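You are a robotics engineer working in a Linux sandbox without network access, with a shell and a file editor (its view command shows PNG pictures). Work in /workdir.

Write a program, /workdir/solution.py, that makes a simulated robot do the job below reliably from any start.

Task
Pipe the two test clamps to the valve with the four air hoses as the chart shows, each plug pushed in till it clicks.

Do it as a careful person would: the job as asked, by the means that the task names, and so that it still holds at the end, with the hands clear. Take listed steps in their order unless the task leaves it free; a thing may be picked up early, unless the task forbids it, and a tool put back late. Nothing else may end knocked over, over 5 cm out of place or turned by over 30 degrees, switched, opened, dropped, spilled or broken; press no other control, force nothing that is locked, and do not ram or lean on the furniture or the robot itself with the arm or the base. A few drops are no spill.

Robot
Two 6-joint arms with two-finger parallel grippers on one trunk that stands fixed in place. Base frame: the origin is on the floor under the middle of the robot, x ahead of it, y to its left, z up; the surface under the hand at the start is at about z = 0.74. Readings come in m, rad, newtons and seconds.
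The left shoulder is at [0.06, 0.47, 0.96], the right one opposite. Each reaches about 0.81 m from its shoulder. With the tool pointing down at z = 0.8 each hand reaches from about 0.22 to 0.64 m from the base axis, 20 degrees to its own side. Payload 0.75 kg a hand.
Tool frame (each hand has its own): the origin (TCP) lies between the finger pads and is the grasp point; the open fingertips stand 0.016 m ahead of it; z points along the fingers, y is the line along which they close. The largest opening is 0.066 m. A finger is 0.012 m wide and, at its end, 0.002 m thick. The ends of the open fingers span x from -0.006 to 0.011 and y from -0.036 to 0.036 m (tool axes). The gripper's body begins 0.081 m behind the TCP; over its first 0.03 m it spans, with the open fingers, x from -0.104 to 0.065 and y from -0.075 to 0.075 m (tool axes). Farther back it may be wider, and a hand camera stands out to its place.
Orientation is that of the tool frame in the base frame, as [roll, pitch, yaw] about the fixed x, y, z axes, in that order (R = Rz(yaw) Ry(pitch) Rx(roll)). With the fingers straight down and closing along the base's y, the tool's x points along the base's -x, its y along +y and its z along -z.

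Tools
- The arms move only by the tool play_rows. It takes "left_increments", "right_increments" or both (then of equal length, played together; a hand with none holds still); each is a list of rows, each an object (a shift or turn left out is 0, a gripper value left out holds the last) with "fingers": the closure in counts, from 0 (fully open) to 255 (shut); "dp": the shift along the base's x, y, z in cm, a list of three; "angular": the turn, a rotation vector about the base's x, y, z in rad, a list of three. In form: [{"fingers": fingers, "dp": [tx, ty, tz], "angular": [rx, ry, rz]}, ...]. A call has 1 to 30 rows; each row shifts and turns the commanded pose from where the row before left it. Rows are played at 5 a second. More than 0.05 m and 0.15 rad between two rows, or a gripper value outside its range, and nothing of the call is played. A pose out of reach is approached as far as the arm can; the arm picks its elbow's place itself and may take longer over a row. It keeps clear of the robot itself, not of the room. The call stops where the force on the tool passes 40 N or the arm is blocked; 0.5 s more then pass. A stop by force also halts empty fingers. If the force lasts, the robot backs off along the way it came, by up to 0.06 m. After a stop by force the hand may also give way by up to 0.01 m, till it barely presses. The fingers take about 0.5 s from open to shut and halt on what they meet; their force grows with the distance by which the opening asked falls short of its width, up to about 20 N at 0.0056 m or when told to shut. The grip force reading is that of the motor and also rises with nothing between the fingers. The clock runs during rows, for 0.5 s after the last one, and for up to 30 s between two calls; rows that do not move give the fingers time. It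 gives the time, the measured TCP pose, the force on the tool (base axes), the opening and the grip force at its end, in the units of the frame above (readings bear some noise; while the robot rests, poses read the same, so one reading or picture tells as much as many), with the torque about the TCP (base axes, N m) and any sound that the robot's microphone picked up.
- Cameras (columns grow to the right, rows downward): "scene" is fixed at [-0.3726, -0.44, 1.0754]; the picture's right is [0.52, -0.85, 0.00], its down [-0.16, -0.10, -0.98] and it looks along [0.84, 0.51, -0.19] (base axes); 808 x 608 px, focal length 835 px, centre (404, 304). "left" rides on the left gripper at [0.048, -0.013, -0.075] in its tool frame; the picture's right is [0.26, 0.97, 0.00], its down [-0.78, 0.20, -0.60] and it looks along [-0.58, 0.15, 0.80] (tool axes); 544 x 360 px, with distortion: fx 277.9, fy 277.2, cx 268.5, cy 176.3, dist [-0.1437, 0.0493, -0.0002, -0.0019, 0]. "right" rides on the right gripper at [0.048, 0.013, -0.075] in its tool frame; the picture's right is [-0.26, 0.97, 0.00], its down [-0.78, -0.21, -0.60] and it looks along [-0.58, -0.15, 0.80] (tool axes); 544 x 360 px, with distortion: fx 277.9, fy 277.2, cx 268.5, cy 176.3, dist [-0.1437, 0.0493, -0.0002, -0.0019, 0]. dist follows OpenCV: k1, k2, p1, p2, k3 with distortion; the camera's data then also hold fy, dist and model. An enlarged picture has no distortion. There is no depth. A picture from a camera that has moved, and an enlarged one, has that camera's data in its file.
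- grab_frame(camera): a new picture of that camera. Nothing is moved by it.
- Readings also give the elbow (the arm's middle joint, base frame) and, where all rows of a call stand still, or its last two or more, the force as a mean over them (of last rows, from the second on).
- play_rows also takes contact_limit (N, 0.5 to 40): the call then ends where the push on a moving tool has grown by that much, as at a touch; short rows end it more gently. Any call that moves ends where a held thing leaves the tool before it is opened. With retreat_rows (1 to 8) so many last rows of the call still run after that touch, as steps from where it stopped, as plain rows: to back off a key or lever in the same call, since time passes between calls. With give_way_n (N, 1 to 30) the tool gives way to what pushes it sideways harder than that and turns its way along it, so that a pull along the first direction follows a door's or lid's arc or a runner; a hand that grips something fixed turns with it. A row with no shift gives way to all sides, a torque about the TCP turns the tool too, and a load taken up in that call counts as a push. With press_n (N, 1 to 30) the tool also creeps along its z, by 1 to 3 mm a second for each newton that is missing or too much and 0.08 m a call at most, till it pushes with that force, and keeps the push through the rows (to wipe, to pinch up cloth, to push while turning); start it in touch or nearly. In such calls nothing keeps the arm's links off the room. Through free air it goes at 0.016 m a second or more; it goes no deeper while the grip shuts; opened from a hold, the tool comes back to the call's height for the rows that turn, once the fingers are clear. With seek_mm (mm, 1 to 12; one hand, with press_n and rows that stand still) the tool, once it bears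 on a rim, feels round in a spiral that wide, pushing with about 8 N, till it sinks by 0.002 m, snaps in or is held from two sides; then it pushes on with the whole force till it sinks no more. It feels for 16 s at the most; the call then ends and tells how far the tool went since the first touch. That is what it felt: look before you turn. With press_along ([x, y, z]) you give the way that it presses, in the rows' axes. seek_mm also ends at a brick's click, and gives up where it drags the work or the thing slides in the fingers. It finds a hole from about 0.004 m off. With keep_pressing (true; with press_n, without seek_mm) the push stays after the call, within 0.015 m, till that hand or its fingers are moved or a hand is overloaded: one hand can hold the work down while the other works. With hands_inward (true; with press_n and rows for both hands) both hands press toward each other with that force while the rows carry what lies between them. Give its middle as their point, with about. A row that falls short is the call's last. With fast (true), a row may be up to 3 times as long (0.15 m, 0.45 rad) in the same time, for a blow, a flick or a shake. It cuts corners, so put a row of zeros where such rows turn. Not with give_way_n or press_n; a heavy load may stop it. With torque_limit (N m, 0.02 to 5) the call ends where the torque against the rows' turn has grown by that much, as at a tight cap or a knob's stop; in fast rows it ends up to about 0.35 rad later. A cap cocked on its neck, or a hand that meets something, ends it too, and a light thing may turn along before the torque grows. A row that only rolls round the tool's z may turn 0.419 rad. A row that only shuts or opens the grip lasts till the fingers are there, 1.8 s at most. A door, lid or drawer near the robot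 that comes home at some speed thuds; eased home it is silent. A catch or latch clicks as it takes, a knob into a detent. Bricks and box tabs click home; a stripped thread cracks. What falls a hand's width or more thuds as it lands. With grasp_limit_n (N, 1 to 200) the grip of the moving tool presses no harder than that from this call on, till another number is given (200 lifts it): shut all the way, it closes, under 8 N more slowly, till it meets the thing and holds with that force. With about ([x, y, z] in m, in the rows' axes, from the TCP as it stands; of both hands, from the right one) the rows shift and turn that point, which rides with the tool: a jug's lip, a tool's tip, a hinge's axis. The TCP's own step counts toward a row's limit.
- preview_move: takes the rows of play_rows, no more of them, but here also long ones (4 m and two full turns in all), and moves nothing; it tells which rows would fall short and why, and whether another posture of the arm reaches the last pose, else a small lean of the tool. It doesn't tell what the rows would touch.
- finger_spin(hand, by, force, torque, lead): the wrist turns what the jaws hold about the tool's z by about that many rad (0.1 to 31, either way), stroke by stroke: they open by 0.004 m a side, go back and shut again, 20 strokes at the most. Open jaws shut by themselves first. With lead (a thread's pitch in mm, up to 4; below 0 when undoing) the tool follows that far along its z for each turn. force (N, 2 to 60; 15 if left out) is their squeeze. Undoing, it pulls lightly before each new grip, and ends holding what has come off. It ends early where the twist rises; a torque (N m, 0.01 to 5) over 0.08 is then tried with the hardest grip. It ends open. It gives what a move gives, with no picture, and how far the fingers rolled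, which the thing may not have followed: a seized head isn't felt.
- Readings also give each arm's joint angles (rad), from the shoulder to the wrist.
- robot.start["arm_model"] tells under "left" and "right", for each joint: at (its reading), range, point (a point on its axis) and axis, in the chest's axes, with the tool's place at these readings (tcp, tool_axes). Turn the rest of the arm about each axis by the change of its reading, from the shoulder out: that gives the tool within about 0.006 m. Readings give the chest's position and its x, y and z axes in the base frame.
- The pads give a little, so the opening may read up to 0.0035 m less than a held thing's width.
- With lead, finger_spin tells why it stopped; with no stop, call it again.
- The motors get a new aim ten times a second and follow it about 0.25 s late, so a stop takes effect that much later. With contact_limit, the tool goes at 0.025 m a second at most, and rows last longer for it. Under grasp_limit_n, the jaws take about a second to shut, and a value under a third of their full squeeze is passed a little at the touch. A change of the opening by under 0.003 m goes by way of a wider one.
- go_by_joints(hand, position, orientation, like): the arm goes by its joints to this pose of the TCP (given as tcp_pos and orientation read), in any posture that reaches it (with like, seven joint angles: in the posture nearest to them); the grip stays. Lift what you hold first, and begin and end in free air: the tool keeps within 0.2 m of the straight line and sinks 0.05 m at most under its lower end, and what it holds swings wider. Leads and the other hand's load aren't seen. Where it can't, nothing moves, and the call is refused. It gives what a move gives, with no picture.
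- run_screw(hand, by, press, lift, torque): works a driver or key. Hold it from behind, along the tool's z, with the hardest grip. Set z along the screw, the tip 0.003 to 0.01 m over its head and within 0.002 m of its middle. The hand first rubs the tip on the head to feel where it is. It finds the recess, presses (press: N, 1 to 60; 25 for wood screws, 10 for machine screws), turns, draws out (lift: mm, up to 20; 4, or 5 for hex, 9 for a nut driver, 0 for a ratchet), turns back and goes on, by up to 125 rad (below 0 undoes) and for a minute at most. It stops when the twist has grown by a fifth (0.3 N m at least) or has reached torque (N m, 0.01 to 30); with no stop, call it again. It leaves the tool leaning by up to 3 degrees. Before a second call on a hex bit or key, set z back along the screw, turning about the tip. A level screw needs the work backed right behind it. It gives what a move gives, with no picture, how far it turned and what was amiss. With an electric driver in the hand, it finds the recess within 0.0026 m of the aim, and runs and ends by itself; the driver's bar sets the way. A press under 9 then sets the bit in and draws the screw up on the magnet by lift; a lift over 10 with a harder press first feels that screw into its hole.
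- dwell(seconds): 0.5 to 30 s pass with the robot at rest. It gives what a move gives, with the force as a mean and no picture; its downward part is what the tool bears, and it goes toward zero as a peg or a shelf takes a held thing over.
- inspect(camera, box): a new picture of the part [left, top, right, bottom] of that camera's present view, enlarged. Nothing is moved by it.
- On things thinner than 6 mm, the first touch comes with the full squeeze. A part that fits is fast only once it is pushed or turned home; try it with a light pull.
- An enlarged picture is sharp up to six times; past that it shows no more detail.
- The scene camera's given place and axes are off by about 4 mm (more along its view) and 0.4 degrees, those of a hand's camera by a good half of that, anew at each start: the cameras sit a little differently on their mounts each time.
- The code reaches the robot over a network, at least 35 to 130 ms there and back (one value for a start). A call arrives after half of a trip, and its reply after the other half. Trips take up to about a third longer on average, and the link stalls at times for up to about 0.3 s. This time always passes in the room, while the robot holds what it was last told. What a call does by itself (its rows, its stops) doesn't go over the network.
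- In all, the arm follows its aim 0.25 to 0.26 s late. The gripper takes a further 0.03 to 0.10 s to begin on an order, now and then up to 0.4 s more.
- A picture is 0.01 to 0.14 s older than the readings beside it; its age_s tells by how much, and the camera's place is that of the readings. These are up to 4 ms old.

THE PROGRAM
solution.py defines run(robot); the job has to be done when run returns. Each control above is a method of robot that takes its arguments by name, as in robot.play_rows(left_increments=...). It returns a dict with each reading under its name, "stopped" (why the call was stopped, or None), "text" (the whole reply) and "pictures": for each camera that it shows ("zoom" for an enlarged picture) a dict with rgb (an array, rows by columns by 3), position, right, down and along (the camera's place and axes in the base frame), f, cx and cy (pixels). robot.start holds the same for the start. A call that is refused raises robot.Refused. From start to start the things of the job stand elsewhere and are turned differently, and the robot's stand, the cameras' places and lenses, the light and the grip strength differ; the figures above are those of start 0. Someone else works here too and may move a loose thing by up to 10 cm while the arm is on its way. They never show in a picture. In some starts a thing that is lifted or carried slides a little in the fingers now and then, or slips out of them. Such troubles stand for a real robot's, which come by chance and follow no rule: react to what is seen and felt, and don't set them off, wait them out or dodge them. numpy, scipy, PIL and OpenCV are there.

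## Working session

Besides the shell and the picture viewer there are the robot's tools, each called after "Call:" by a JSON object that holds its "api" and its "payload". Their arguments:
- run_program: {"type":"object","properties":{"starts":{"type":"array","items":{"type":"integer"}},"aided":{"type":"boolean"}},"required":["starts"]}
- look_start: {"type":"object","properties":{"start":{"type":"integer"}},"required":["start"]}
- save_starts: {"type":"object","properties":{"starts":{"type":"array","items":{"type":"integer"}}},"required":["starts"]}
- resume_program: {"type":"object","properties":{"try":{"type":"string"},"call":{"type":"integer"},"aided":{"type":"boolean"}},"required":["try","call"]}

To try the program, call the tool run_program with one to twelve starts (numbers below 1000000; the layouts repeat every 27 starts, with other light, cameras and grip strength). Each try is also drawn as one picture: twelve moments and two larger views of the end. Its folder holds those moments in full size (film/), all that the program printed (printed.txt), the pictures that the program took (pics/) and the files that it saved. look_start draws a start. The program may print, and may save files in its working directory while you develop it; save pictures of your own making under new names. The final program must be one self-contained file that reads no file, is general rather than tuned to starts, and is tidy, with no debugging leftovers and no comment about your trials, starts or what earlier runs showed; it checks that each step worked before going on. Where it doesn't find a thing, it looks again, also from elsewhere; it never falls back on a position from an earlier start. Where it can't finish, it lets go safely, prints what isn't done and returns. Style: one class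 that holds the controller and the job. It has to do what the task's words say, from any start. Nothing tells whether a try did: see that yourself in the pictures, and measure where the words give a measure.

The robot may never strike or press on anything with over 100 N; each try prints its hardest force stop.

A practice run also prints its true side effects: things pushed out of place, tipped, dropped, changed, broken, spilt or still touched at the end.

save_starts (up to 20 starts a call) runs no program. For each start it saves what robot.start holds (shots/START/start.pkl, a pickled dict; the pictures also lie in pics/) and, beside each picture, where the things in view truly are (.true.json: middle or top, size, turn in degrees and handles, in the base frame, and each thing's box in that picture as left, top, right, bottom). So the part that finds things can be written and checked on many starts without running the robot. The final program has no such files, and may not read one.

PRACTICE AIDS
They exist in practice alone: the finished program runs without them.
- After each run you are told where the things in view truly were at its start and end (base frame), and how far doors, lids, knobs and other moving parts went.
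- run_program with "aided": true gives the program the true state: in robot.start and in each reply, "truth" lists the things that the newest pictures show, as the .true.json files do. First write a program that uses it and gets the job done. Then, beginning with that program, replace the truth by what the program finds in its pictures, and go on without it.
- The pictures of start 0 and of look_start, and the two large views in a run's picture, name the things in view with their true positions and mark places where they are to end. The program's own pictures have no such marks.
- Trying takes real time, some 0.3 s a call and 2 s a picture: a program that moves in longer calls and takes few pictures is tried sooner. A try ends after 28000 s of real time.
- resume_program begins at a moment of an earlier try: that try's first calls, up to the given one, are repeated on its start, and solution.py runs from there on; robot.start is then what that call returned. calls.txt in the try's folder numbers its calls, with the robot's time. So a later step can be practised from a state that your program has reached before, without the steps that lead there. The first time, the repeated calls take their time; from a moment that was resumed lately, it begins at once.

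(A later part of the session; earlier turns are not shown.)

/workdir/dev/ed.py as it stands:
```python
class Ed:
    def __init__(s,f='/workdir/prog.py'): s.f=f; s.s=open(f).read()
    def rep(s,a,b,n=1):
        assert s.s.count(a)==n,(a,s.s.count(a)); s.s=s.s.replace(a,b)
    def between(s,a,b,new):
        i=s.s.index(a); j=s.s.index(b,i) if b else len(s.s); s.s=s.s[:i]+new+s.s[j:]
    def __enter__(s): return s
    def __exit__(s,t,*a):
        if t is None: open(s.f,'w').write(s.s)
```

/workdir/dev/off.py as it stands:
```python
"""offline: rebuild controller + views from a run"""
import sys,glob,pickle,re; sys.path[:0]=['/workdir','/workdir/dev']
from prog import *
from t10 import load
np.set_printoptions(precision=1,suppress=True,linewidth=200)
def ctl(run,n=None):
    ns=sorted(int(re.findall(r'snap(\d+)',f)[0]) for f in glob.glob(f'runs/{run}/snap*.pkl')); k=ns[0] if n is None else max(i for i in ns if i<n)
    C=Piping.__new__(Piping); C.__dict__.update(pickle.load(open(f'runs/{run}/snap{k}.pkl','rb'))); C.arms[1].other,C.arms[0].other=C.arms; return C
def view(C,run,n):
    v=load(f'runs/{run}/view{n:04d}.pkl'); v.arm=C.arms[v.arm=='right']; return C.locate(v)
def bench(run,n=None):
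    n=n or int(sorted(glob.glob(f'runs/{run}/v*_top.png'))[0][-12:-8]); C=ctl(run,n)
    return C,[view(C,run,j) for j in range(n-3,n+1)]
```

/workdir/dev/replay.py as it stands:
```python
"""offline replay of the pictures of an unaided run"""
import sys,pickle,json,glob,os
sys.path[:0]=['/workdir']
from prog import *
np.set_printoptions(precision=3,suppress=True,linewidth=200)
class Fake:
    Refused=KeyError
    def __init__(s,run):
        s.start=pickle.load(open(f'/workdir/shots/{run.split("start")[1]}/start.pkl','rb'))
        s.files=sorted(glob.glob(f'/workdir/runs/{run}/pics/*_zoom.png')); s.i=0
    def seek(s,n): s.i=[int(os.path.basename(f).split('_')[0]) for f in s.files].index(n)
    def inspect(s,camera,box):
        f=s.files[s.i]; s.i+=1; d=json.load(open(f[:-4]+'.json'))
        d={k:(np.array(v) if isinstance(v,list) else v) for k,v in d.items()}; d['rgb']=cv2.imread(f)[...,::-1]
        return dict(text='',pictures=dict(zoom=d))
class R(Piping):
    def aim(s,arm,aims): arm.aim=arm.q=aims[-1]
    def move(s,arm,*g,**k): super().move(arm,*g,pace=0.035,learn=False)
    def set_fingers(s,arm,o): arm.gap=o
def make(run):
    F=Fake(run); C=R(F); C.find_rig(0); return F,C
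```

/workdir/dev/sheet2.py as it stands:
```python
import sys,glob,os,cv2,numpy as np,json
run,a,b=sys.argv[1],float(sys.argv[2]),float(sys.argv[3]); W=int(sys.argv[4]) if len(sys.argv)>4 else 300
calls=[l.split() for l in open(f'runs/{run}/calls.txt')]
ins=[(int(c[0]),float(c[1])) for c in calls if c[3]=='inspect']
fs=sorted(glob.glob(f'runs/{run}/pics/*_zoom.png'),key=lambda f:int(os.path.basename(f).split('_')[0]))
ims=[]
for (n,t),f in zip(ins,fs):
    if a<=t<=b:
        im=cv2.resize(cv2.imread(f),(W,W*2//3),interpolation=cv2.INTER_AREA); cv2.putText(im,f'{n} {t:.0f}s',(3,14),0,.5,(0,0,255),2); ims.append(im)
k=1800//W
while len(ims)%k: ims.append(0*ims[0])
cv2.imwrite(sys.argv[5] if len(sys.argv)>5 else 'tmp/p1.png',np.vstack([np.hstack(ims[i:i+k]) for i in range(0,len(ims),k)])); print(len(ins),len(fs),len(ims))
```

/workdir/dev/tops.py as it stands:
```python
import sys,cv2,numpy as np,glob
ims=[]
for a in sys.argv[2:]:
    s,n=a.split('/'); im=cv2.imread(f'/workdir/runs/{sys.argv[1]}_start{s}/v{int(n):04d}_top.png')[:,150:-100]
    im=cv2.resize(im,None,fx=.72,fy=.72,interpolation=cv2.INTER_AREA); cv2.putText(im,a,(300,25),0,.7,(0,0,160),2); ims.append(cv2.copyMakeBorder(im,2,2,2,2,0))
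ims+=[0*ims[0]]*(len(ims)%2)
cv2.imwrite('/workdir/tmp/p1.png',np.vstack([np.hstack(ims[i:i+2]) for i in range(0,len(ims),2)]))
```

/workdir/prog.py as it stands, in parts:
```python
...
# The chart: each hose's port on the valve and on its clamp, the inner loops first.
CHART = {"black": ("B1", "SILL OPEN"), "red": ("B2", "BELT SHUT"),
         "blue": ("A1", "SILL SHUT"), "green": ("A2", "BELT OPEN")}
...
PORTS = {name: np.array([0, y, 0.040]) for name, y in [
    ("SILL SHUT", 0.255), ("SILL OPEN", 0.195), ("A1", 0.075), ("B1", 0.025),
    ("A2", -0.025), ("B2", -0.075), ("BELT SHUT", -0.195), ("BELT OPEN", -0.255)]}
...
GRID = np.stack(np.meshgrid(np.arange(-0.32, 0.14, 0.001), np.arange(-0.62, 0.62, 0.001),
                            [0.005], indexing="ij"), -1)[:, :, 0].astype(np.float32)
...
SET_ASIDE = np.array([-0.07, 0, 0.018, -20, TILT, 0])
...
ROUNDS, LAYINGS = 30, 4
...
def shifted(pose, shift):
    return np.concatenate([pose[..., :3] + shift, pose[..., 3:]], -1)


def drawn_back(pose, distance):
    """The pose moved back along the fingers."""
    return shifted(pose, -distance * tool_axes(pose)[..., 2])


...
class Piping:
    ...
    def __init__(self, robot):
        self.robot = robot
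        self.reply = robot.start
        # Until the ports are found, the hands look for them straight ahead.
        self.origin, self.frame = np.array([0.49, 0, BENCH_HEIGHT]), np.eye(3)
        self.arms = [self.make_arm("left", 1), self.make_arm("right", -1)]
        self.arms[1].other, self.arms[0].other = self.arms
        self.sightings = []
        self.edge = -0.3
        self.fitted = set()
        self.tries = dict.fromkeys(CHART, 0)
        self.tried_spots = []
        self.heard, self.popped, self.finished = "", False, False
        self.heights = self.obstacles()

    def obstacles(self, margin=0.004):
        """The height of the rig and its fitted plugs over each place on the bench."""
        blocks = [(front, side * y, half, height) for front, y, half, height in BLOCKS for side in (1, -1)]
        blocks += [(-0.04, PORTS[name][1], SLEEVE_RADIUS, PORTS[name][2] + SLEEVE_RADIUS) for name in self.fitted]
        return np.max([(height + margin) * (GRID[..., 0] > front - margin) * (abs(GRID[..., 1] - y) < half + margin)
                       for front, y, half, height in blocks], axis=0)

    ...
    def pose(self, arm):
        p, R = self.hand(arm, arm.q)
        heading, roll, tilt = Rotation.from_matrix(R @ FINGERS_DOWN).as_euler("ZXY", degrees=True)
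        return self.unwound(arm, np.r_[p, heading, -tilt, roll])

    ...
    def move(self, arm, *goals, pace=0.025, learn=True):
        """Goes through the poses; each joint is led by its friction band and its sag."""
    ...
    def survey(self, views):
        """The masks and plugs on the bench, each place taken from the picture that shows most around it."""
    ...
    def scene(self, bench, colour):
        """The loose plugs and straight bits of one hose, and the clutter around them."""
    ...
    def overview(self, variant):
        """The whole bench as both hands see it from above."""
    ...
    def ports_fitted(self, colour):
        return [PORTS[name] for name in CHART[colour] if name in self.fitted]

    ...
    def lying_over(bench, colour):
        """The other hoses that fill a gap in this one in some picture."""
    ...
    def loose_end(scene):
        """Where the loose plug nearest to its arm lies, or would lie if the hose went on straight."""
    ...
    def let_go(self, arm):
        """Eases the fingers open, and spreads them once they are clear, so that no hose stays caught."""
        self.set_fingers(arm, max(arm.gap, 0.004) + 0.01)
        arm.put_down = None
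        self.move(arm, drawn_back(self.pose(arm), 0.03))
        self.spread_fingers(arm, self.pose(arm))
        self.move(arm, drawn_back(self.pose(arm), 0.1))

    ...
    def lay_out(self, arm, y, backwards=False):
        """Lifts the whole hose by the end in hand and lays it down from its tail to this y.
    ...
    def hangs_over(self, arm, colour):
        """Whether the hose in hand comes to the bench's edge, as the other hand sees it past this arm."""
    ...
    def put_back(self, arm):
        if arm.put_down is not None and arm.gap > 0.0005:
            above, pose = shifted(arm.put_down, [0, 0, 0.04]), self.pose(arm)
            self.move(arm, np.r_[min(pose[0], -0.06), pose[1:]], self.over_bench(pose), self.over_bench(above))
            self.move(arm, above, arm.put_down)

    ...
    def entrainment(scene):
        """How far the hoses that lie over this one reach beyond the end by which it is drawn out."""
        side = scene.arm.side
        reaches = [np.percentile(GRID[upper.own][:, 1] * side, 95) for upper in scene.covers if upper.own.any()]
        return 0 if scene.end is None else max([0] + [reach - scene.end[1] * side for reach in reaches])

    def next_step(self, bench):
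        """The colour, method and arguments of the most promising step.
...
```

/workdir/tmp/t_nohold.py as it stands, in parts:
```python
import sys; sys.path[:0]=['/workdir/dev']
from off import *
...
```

View /workdir/tmp/p1.png

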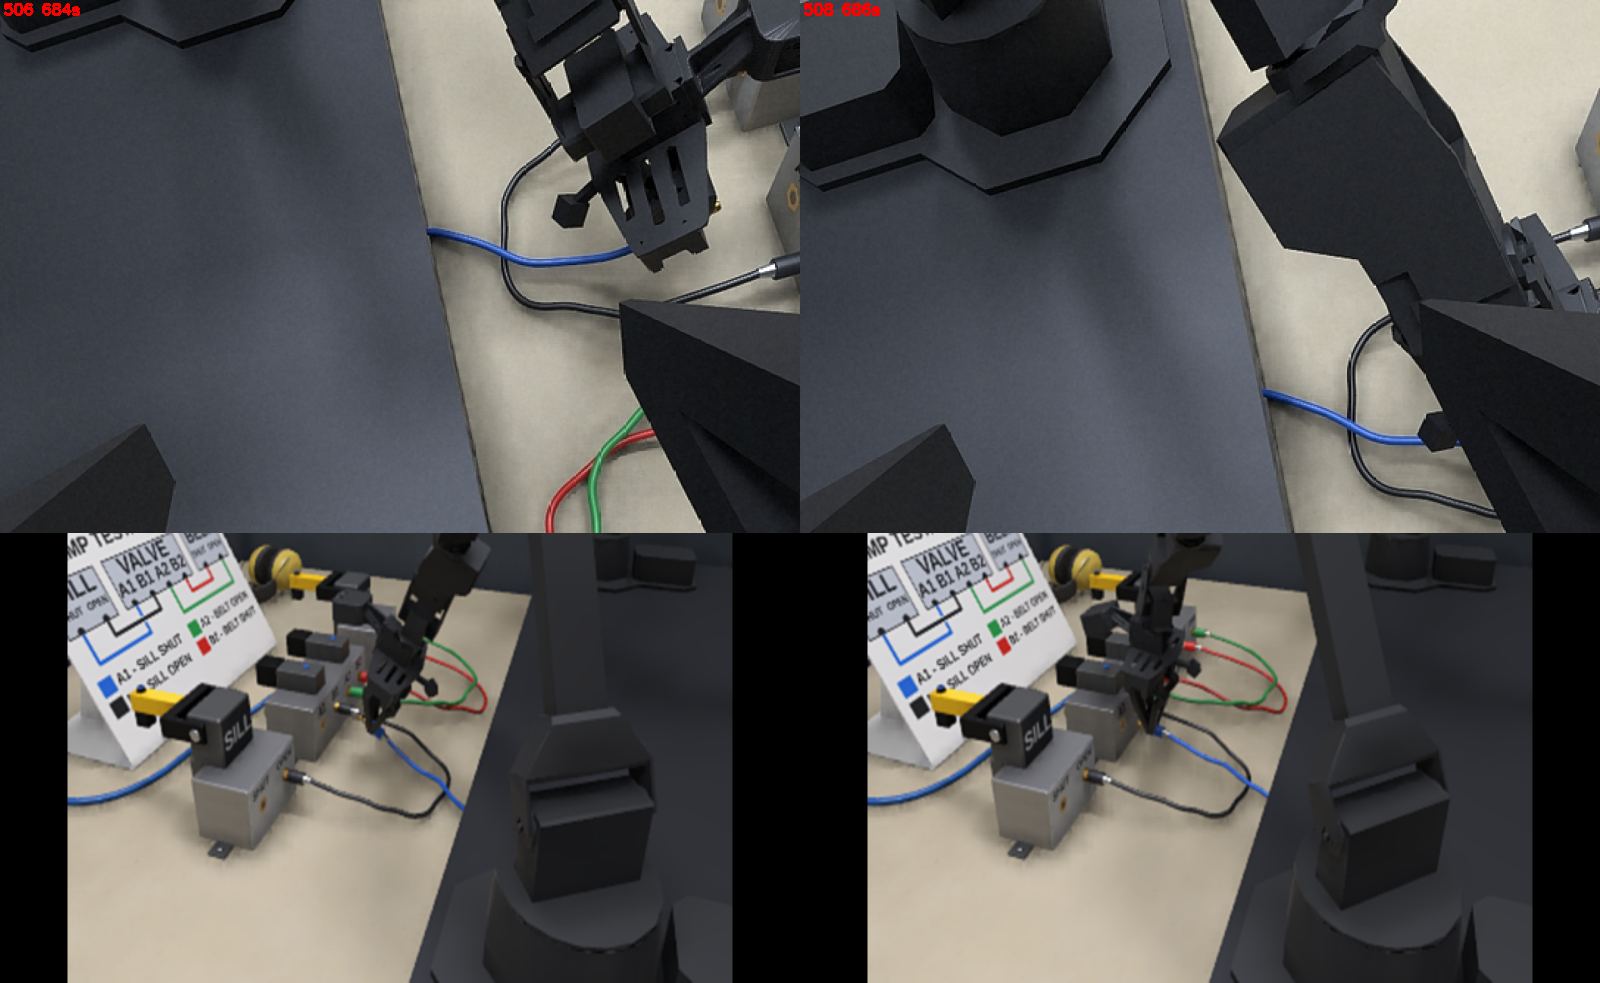

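Call:
{"api": "save_starts", "payload": {"starts": [2024,2020,2003]}}

```text
shots/2024: start.pkl, pics/000_scene.true.json, pics/000_right.true.json, pics/000_left.true.json
shots/2020: start.pkl, pics/000_scene.true.json, pics/000_right.true.json, pics/000_left.true.json
shots/2003: start.pkl, pics/000_scene.true.json, pics/000_right.true.json, pics/000_left.true.json
```

```bash
cd /workdir; cat > tmp/t24.py <<'E'
import sys; sys.path[:0]=['/workdir/dev']
from replay import *
run='081_start2024'
F,C=make(run); print('edge',C.edge,C.origin)
calls=[l.split() for l in open(f'runs/{run}/calls.txt')]
ins=[int(c[0]) for c in calls if c[3]=='inspect']
F.files.sort(key=lambda f:int(os.path.basename(f).split('_')[0]))
C.fitted={'B2','BELT SHUT'}; C.heights=C.obstacles()
for a in C.arms: a.gap=0.066
out={}
i0=[n for n in ins if 205<n<221][0]
for n in (i0,297,331,380,416):
    F.i=ins.index(n); b=C.overview(0); out[n]=b
    st=C.next_step(b); print(n,st[0],st[1].__name__)
    for c in CHART:
        if c=='red': continue
        s=C.scene(b,c); x=np.sort(GRID[s.own][:,0])
        print('   ',c,'plugs',[(p.place[:2]*1000).round().tolist() for p in s.plugs],'x0,x20,x50',[(x[k]-C.edge).round(3) for k in (0,20,50)],'upper',C.lying_over(b,c),'end',C.loose_end(s))
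for v in out.values():
    for w in v.views: w.arm=None
d={k:v for k,v in C.__dict__.items() if k not in('robot','sightings','reply')}
pickle.dump((d,out),open('tmp/t24.pkl','wb'))
E
time python3 tmp/t24.py; python3 dev/sheet2.py 081_start2024 655 745 257 tmp/p2.png
```

```text
edge -0.249 [ 0.489 -0.042  0.74 ]
214 green shift
    black plugs [[-160.0, 154.0], [-7.0, -281.0]] x0,x20,x50 [np.float32(0.08), np.float32(0.083), np.float32(0.085)] upper {'red', 'blue'} end [-0.16   0.154  0.007]
    blue plugs [[-105.0, -111.0], [-59.0, 353.0]] x0,x20,x50 [np.float32(0.135), np.float32(0.137), np.float32(0.139)] upper {'red', 'green'} end [-0.059  0.353  0.007]
    green plugs [[-80.0, 266.0]] x0,x20,x50 [np.float32(0.161), np.float32(0.161), np.float32(0.162)] upper {'red', 'blue'} end [-0.074 -0.199  0.003]
297 black shift
    black plugs [[44.0, -398.0]] x0,x20,x50 [np.float32(0.004), np.float32(0.008), np.float32(0.02)] upper {'red'} end [-0.241 -0.006  0.003]
    blue plugs [[-105.0, -275.0]] x0,x20,x50 [np.float32(0.001), np.float32(0.002), np.float32(0.004)] upper {'red'} end [-0.105 -0.275  0.007]
    green plugs [[-97.0, -425.0], [-80.0, 19.0]] x0,x20,x50 [np.float32(0.144), np.float32(0.145), np.float32(0.146)] upper set() end [-0.097 -0.425  0.007]
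331 blue shift
    black plugs [[41.0, -387.0]] x0,x20,x50 [np.float32(0.043), np.float32(0.047), np.float32(0.05)] upper {'red', 'green'} end [ 0.041 -0.387  0.007]
    blue plugs [[-130.0, -249.0]] x0,x20,x50 [np.float32(0.001), np.float32(0.003), np.float32(0.035)] upper set() end [-0.13  -0.249  0.007]
    green plugs [[-98.0, -425.0], [-82.0, 28.0]] x0,x20,x50 [np.float32(0.142), np.float32(0.143), np.float32(0.145)] upper set() end [-0.098 -0.425  0.007]
380 blue shift
    black plugs [[34.0, -358.0]] x0,x20,x50 [np.float32(0.015), np.float32(0.021), np.float32(0.026)] upper {'green', 'blue'} end [ 0.034 -0.358  0.007]
    blue plugs [[9.0, -362.0], [-91.0, 84.0]] x0,x20,x50 [np.float32(0.15), np.float32(0.151), np.float32(0.152)] upper set() end [-0.091  0.084  0.007]
    green plugs [[-98.0, -419.0], [-77.0, 34.0]] x0,x20,x50 [np.float32(0.142), np.float32(0.143), np.float32(0.145)] upper set() end [-0.098 -0.419  0.007]
416 green plug_in
    black plugs [[40.0, -340.0]] x0,x20,x50 [np.float32(0.002), np.float32(0.005), np.float32(0.01)] upper {'green'} end [ 0.04  -0.34   0.007]
    blue plugs [[-89.0, 342.0], [-76.0, -114.0]] x0,x20,x50 [np.float32(0.152), np.float32(0.153), np.float32(0.154)] upper set() end [-0.089  0.342  0.007]
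    green plugs [[-99.0, -419.0], [-76.0, 38.0]] x0,x20,x50 [np.float32(0.142), np.float32(0.143), np.float32(0.144)] upper {'blue'} end [-0.099 -0.419  0.007]
195 195 14
real	0m11.308s
user	0m13.564s
sys	0m0.537s
```

View /workdir/tmp/p2.png

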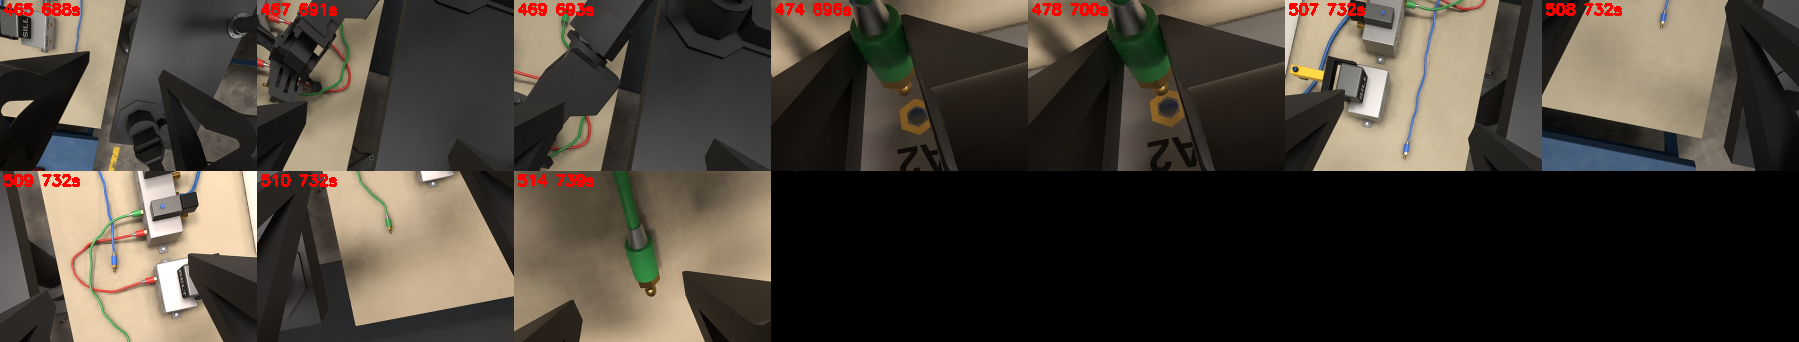

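```bash
cd /workdir; grep -n "put_down" prog.py | head -20; grep -n -A16 "def make_arm" prog.py; cd dev; python3 - <<'E'
from ed import Ed
with Ed() as e:
    e.rep('''        return np.interp(x[50] - self.edge, [0.04, 0.08], [1, 0]) if len(x) > 50 else 0
''','''        return np.interp(x[50] - self.edge, [0.04, 0.08], [1, 0]) if len(x) > 50 else 0

    def sliding(self, scene):
        """Whether a loose hose runs over the bench's edge, where its own weight draws it off."""
        at_edge = GRID[scene.own][:, 0] < self.edge + 0.028
        return not scene.anchors and len(scene.plugs) < 2 and at_edge.sum() > 20
''')
    e.rep('''            rank += 8 * depth + 20 * self.entrainment(scene)
''','''            rank += 8 * depth + 20 * self.entrainment(scene) - 50 * (tries < 4) * self.sliding(scene)
''')
    e.rep('''        A hose that is begun is finished first, then come those at the bench's edge, and of crossed
        hoses the upper one. Ends that are or will be out of reach are moved before loops cover them.
''','''        A hose that is sliding off the bench comes first, then one that is begun, then those near the
        edge, and of crossed hoses the upper one. Ends that are or will be out of reach are moved
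        before loops cover them.
''')
E
cd /workdir; for r in $(ls -d runs/0[5-7]*_start* | cut -c6-8 | sort -u); do echo -n "$r:$(ls runs/${r}_start*/v*_top.png 2>/dev/null | wc -l)/$(ls runs/${r}_start*/view*.pkl 2>/dev/null | wc -l) "; done
```

```text
332:            bias=np.array([0, -0.0005 * side, 0.001]), put_down=None)
900:        arm.put_down = drawn_back(self.pose(arm), 0.003)
933:        if arm.other.put_down is not None:
945:        arm.put_down = None
1021:        path = np.array([self.over_bench(shifted(pose, lift)) for pose in (grip.arm.put_down, goal)])
1050:            path = self.hauling(scene, arm.put_down, goal)
1208:                arm.put_down = shifted(SET_ASIDE * arm.mirror, [0, PORTS[name][1], 0])
1219:        if arm.put_down is not None and arm.gap > 0.0005:
1220:            above, pose = shifted(arm.put_down, [0, 0, 0.04]), self.pose(arm)
1222:            self.move(arm, above, arm.put_down)
317:    def make_arm(self, name, side):
318-        """The model of an arm and its camera, with room for what is learnt about them on the way."""
319-        model, camera = self.reply["arm_model"][name], self.reply["pictures"][name]
320-        chest = np.array(self.reply["chest position"])
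321-        axes = np.array(model["axis"])[JOINTS]
322-        tcp, tool = self.reading(name)
323-        arm = SimpleNamespace(
324-            name=name, side=side, mirror=np.array([1, side, 1, side, 1, side]),
325-            rest=np.array(model["at"])[JOINTS], points=np.array(model["point"])[JOINTS] + chest,
326-            axes=axes / length(axes)[:, None], tcp=model["tcp"] + chest,
327-            tool=Rotation.from_matrix(np.transpose(model["tool_axes"])).as_matrix(),
328-            mount=(camera["position"] - tcp) @ tool,
329-            eye_axes=tool.T @ np.c_[camera["right"], camera["down"], camera["along"]],
330-            limits=(np.array(model["range"])[JOINTS] + [0.1, -0.1]).T,
331-            offset=np.zeros(6), sag=np.zeros(6), bench=0.07 - 0.17j,
332-            bias=np.array([0, -0.0005 * side, 0.001]), put_down=None)
333-        self.read(arm)
050:69/555 051:73/583 052:78/589 053:1/5 054:0/0 055:3/32 056:0/0 057:0/0 058:0/3 059:0/9 060:140/1285 061:145/1240 062:155/1770 063:139/1325 064:130/1245 066:0/0 067:0/0 068:0/0 069:0/0 070:0/0 071:0/0 072:46/448 074:0/0 075:0/0 076:2/10 077:2/10 078:244/1849 079:221/1683 
```

```bash
cd /workdir/dev; python3 - <<'E'
from ed import Ed
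with Ed() as e:
    e.rep('''            bias=np.array([0, -0.0005 * side, 0.001]), put_down=None)
''','''            bias=np.array([0, -0.0005 * side, 0.001]), put_down=None, trailing=None)
''')
    e.rep('''        arm.put_down = None
        self.move(arm, drawn_back(self.pose(arm), 0.03))
''','''        arm.put_down = arm.trailing = None
        self.move(arm, drawn_back(self.pose(arm), 0.03))
''')
    e.rep('''        """Carries the end of a hose to a free place within its arm's reach.

        A hose curls as it slides, so it is laid out anew if its tail has swung to the bench's edge.
        """
''','''        """Carries the end of a hose to a free place within its arm's reach."""
''')
    e.rep('''        for _ in range(LAYINGS):
            if scene.anchors or not self.hangs_over(arm, scene.colour):
                break
            self.lay_out(arm, 0 if arm is scene.arm else -0.1 * arm.side, backwards)
            self.move(arm, shifted(self.pose(arm), [-0.01, 0, -0.025]))
        self.let_go(arm)
''','''        if not scene.anchors:
            self.keep_on_bench(arm, scene.colour, 0 if arm is scene.arm else -0.1 * arm.side, backwards)
        self.let_go(arm)

    def keep_on_bench(self, arm, colour, y=0, backwards=False):
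        """A hose curls as it slides, so the one in hand is laid out anew if its tail has swung to the bench's edge."""
        for _ in range(LAYINGS):
            if not self.hangs_over(arm, colour):
                break
            self.lay_out(arm, y, backwards)
            self.move(arm, shifted(self.pose(arm), [-0.01, 0, -0.025]))
''')
    e.rep('''                arm.put_down = shifted(SET_ASIDE * arm.mirror, [0, PORTS[name][1], 0])
''','''                arm.put_down, arm.trailing = shifted(SET_ASIDE * arm.mirror, [0, PORTS[name][1], 0]), colour
''')
    e.rep('''    def put_back(self, arm):
        if arm.put_down''','''    def put_back(self, arm):
        """Brings what the hand holds down to the bench, with no loose tail left over the edge."""
        if arm.put_down''')
    e.rep('''            self.move(arm, above, arm.put_down)
''','''            self.move(arm, above, arm.put_down)
            if arm.trailing:
                self.keep_on_bench(arm, arm.trailing)
''')
E
cd /workdir; awk 'length>120' prog.py; cat > tmp/t_slide.py <<'E'
import sys; sys.path[:0]=['/workdir/dev']
from off import *
import os,time
k=int(sys.argv[1]); t0=time.time(); n=0
runs=sorted(glob.glob('runs/06[2-4]_start*'))[k::2]
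for r in runs:
    run=os.path.basename(r)
    for f in sorted(glob.glob(r+'/v*_top.png'))[:2]:
        try:
            C,views=bench(run,int(f[-12:-8]))
            for a in C.arms: a.__dict__.setdefault('mount',a.eye)
            b=C.survey(views); n+=1
            sl=[c for c in CHART if len(C.ports_fitted(c))<2 and C.sliding(C.scene(b,c))]
            if sl:
                new=C.next_step(b); s=C.sliding; C.sliding=lambda sc:False; old=C.next_step(b)
                print(run,f[-12:-8],sl,'new',new[0],new[1].__name__,'old',old[0],old[1].__name__,flush=True)
        except Exception as e: print(run,'ERR',repr(e)[:80])
    if time.time()-t0>70: break
print('n',n)
E
export OMP_NUM_THREADS=1; python3 tmp/t_slide.py 0 & python3 tmp/t_slide.py 1; wait; sed -i 's/^for v in out.values.*/sys.exit()\n&/' tmp/t24.py; python3 tmp/t24.py | grep -v "^ "
```

```text
062_start147 0105 ['blue'] new blue shift old red plug_in
063_start238 0097 ['red'] new red plug_in old red plug_in
n 36
n 36
edge -0.249 [ 0.489 -0.042  0.74 ]
214 green shift
297 black shift
331 blue shift
380 black shift
416 black shift
```

```bash
cd /workdir; python3 - <<'E'
calls=[l.split() for l in open('runs/081_start2003/calls.txt')]
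print([ (c[0],c[1]) for c in calls if c[3]=='dwell'])
E
python3 dev/sheet2.py 081_start2003 430 830 200 tmp/p2.png
```

```text
[('94', '151.4'), ('234', '320.6'), ('353', '465.9'), ('553', '717.5'), ('631', '835.0')]
126 126 54
```

View /workdir/runs/081_start2003/film.png

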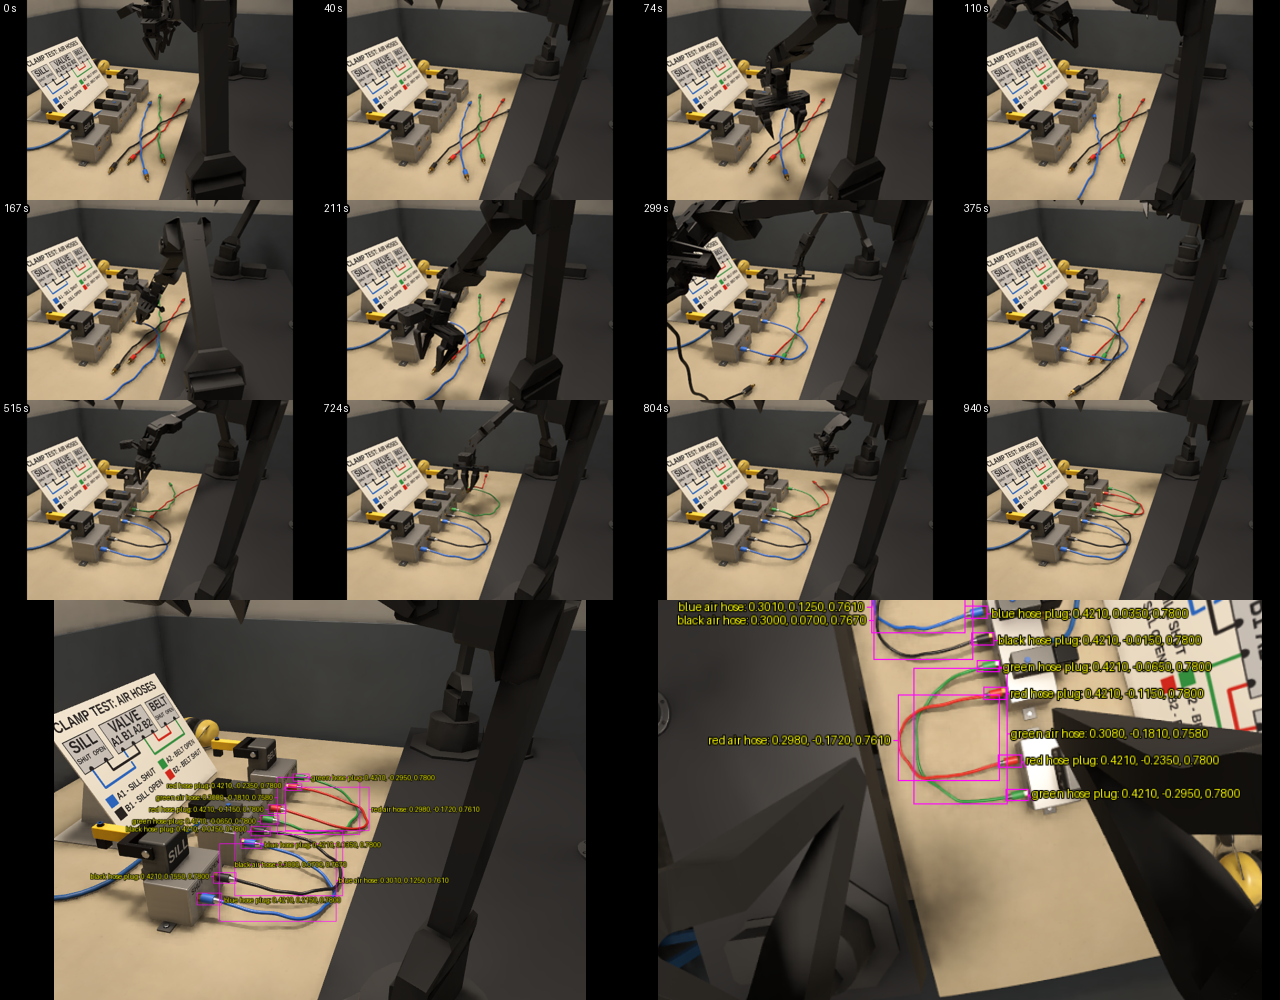

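```bash
cd /workdir; python3 dev/tops.py 062 147/105; sed -n 560,612p runs/081_start2003/calls.txt | awk '{printf "%s:%s%s ",$1,$2,($4=="inspect"?"i":"")}'; python3 dev/sheet2.py 081_start2003 725 815 300 tmp/p2.png
```

```text
560:735.1i 561:737.3 562:737.4i 563:738.4 564:739.2 565:740.0 566:740.8 567:740.8i 568:742.2 569:743.0 570:743.9 571:744.0i 572:745.4 573:746.2 574:747.0 575:747.8 576:748.6 577:750.8 578:752.2 579:753.0 580:755.8 581:757.0 582:763.7 583:763.8i 584:763.9i 585:764.0i 586:764.1i 587:768.4 588:769.4 589:770.8 590:770.8i 591:772.5 592:773.3 593:774.2 594:775.1 595:775.9 596:776.7 597:777.5 598:778.2 599:779.3 600:783.8 601:785.0 602:785.8 603:787.2 604:788.1 605:789.7 606:790.9 607:791.9 608:798.5 609:798.5i 610:798.6i 611:798.7i 612:798.8i 126 126 18
```

View /workdir/tmp/p1.png

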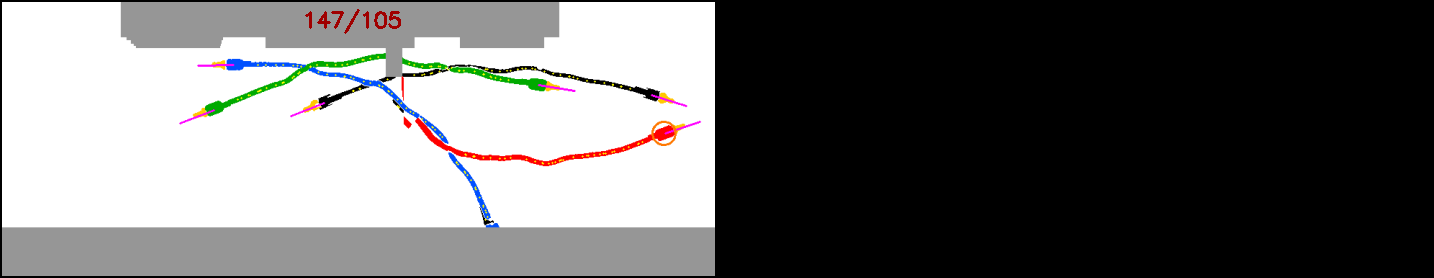

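View /workdir/tmp/p2.png

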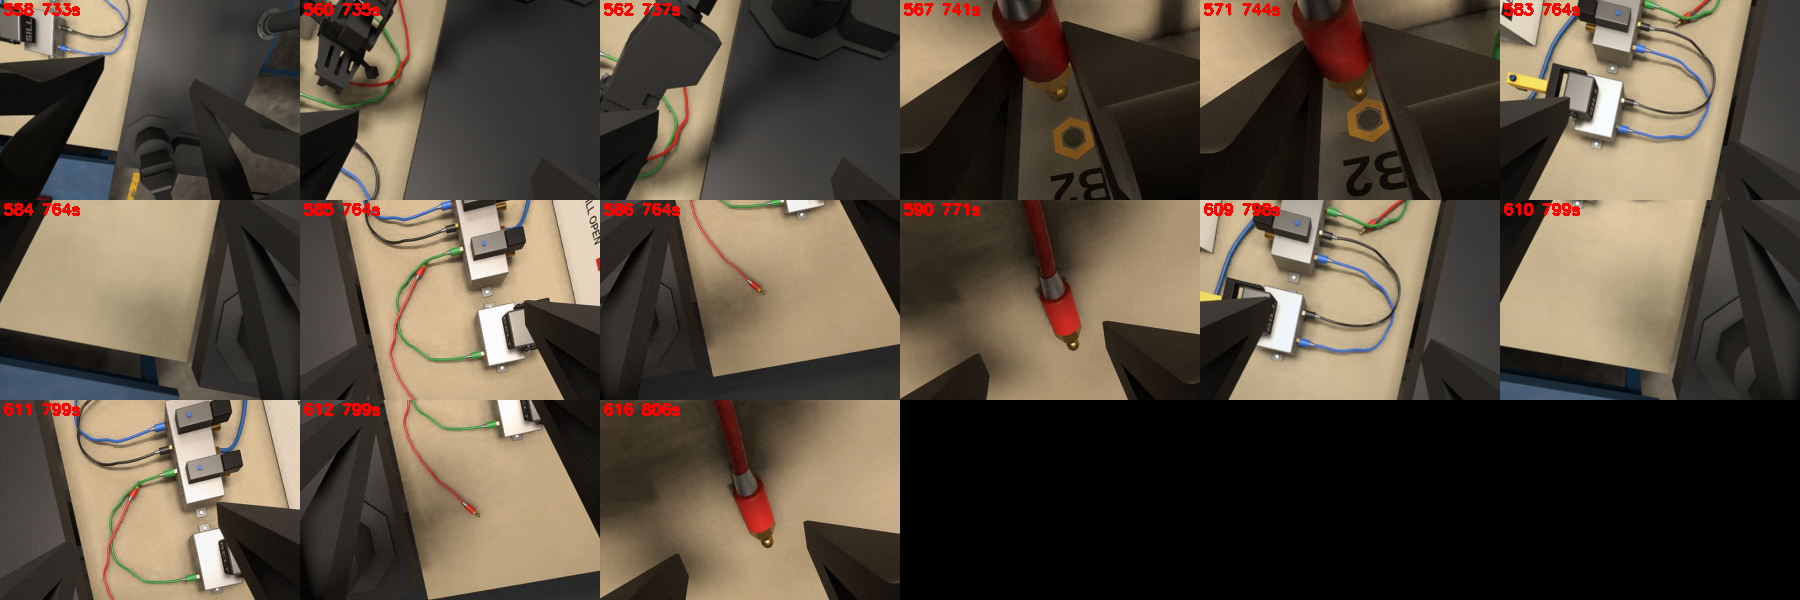

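```bash
cd /workdir; cp prog.py src/prog_082.py; cp prog.py solution.py; python3 -c "import solution; print('ok')"; diff src/prog_081.py solution.py
```

```text
ok
332c332
<             bias=np.array([0, -0.0005 * side, 0.001]), put_down=None)
---
>             bias=np.array([0, -0.0005 * side, 0.001]), put_down=None, trailing=None)
945c945
<         arm.put_down = None
---
>         arm.put_down = arm.trailing = None
1041,1044c1041
<         """Carries the end of a hose to a free place within its arm's reach.
< 
<         A hose curls as it slides, so it is laid out anew if its tail has swung to the bench's edge.
<         """
---
>         """Carries the end of a hose to a free place within its arm's reach."""
1055a1053,1058
>         if not scene.anchors:
>             self.keep_on_bench(arm, scene.colour, 0 if arm is scene.arm else -0.1 * arm.side, backwards)
>         self.let_go(arm)
> 
>     def keep_on_bench(self, arm, colour, y=0, backwards=False):
>         """A hose curls as it slides, so the one in hand is laid out anew if its tail has swung to the bench's edge."""
1057c1060
<             if scene.anchors or not self.hangs_over(arm, scene.colour):
---
>             if not self.hangs_over(arm, colour):
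1059c1062
<             self.lay_out(arm, 0 if arm is scene.arm else -0.1 * arm.side, backwards)
---
>             self.lay_out(arm, y, backwards)
1061d1063
<         self.let_go(arm)
1208c1210
<                 arm.put_down = shifted(SET_ASIDE * arm.mirror, [0, PORTS[name][1], 0])
---
>                 arm.put_down, arm.trailing = shifted(SET_ASIDE * arm.mirror, [0, PORTS[name][1], 0]), colour
1218a1221
>         """Brings what the hand holds down to the bench, with no loose tail left over the edge."""
1222a1226,1227
>             if arm.trailing:
>                 self.keep_on_bench(arm, arm.trailing)
1236a1242,1246
>     def sliding(self, scene):
>         """Whether a loose hose runs over the bench's edge, where its own weight draws it off."""
>         at_edge = GRID[scene.own][:, 0] < self.edge + 0.028
>         return not scene.anchors and len(scene.plugs) < 2 and at_edge.sum() > 20
> 
1256,1257c1266,1268
<         A hose that is begun is finished first, then come those at the bench's edge, and of crossed
<         hoses the upper one. Ends that are or will be out of reach are moved before loops cover them.
---
>         A hose that is sliding off the bench comes first, then one that is begun, then those near the
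>         edge, and of crossed hoses the upper one. Ends that are or will be out of reach are moved
>         before loops cover them.
1270c1281
<             rank += 8 * depth + 20 * self.entrainment(scene)
---
>             rank += 8 * depth + 20 * self.entrainment(scene) - 50 * (tries < 4) * self.sliding(scene)
```

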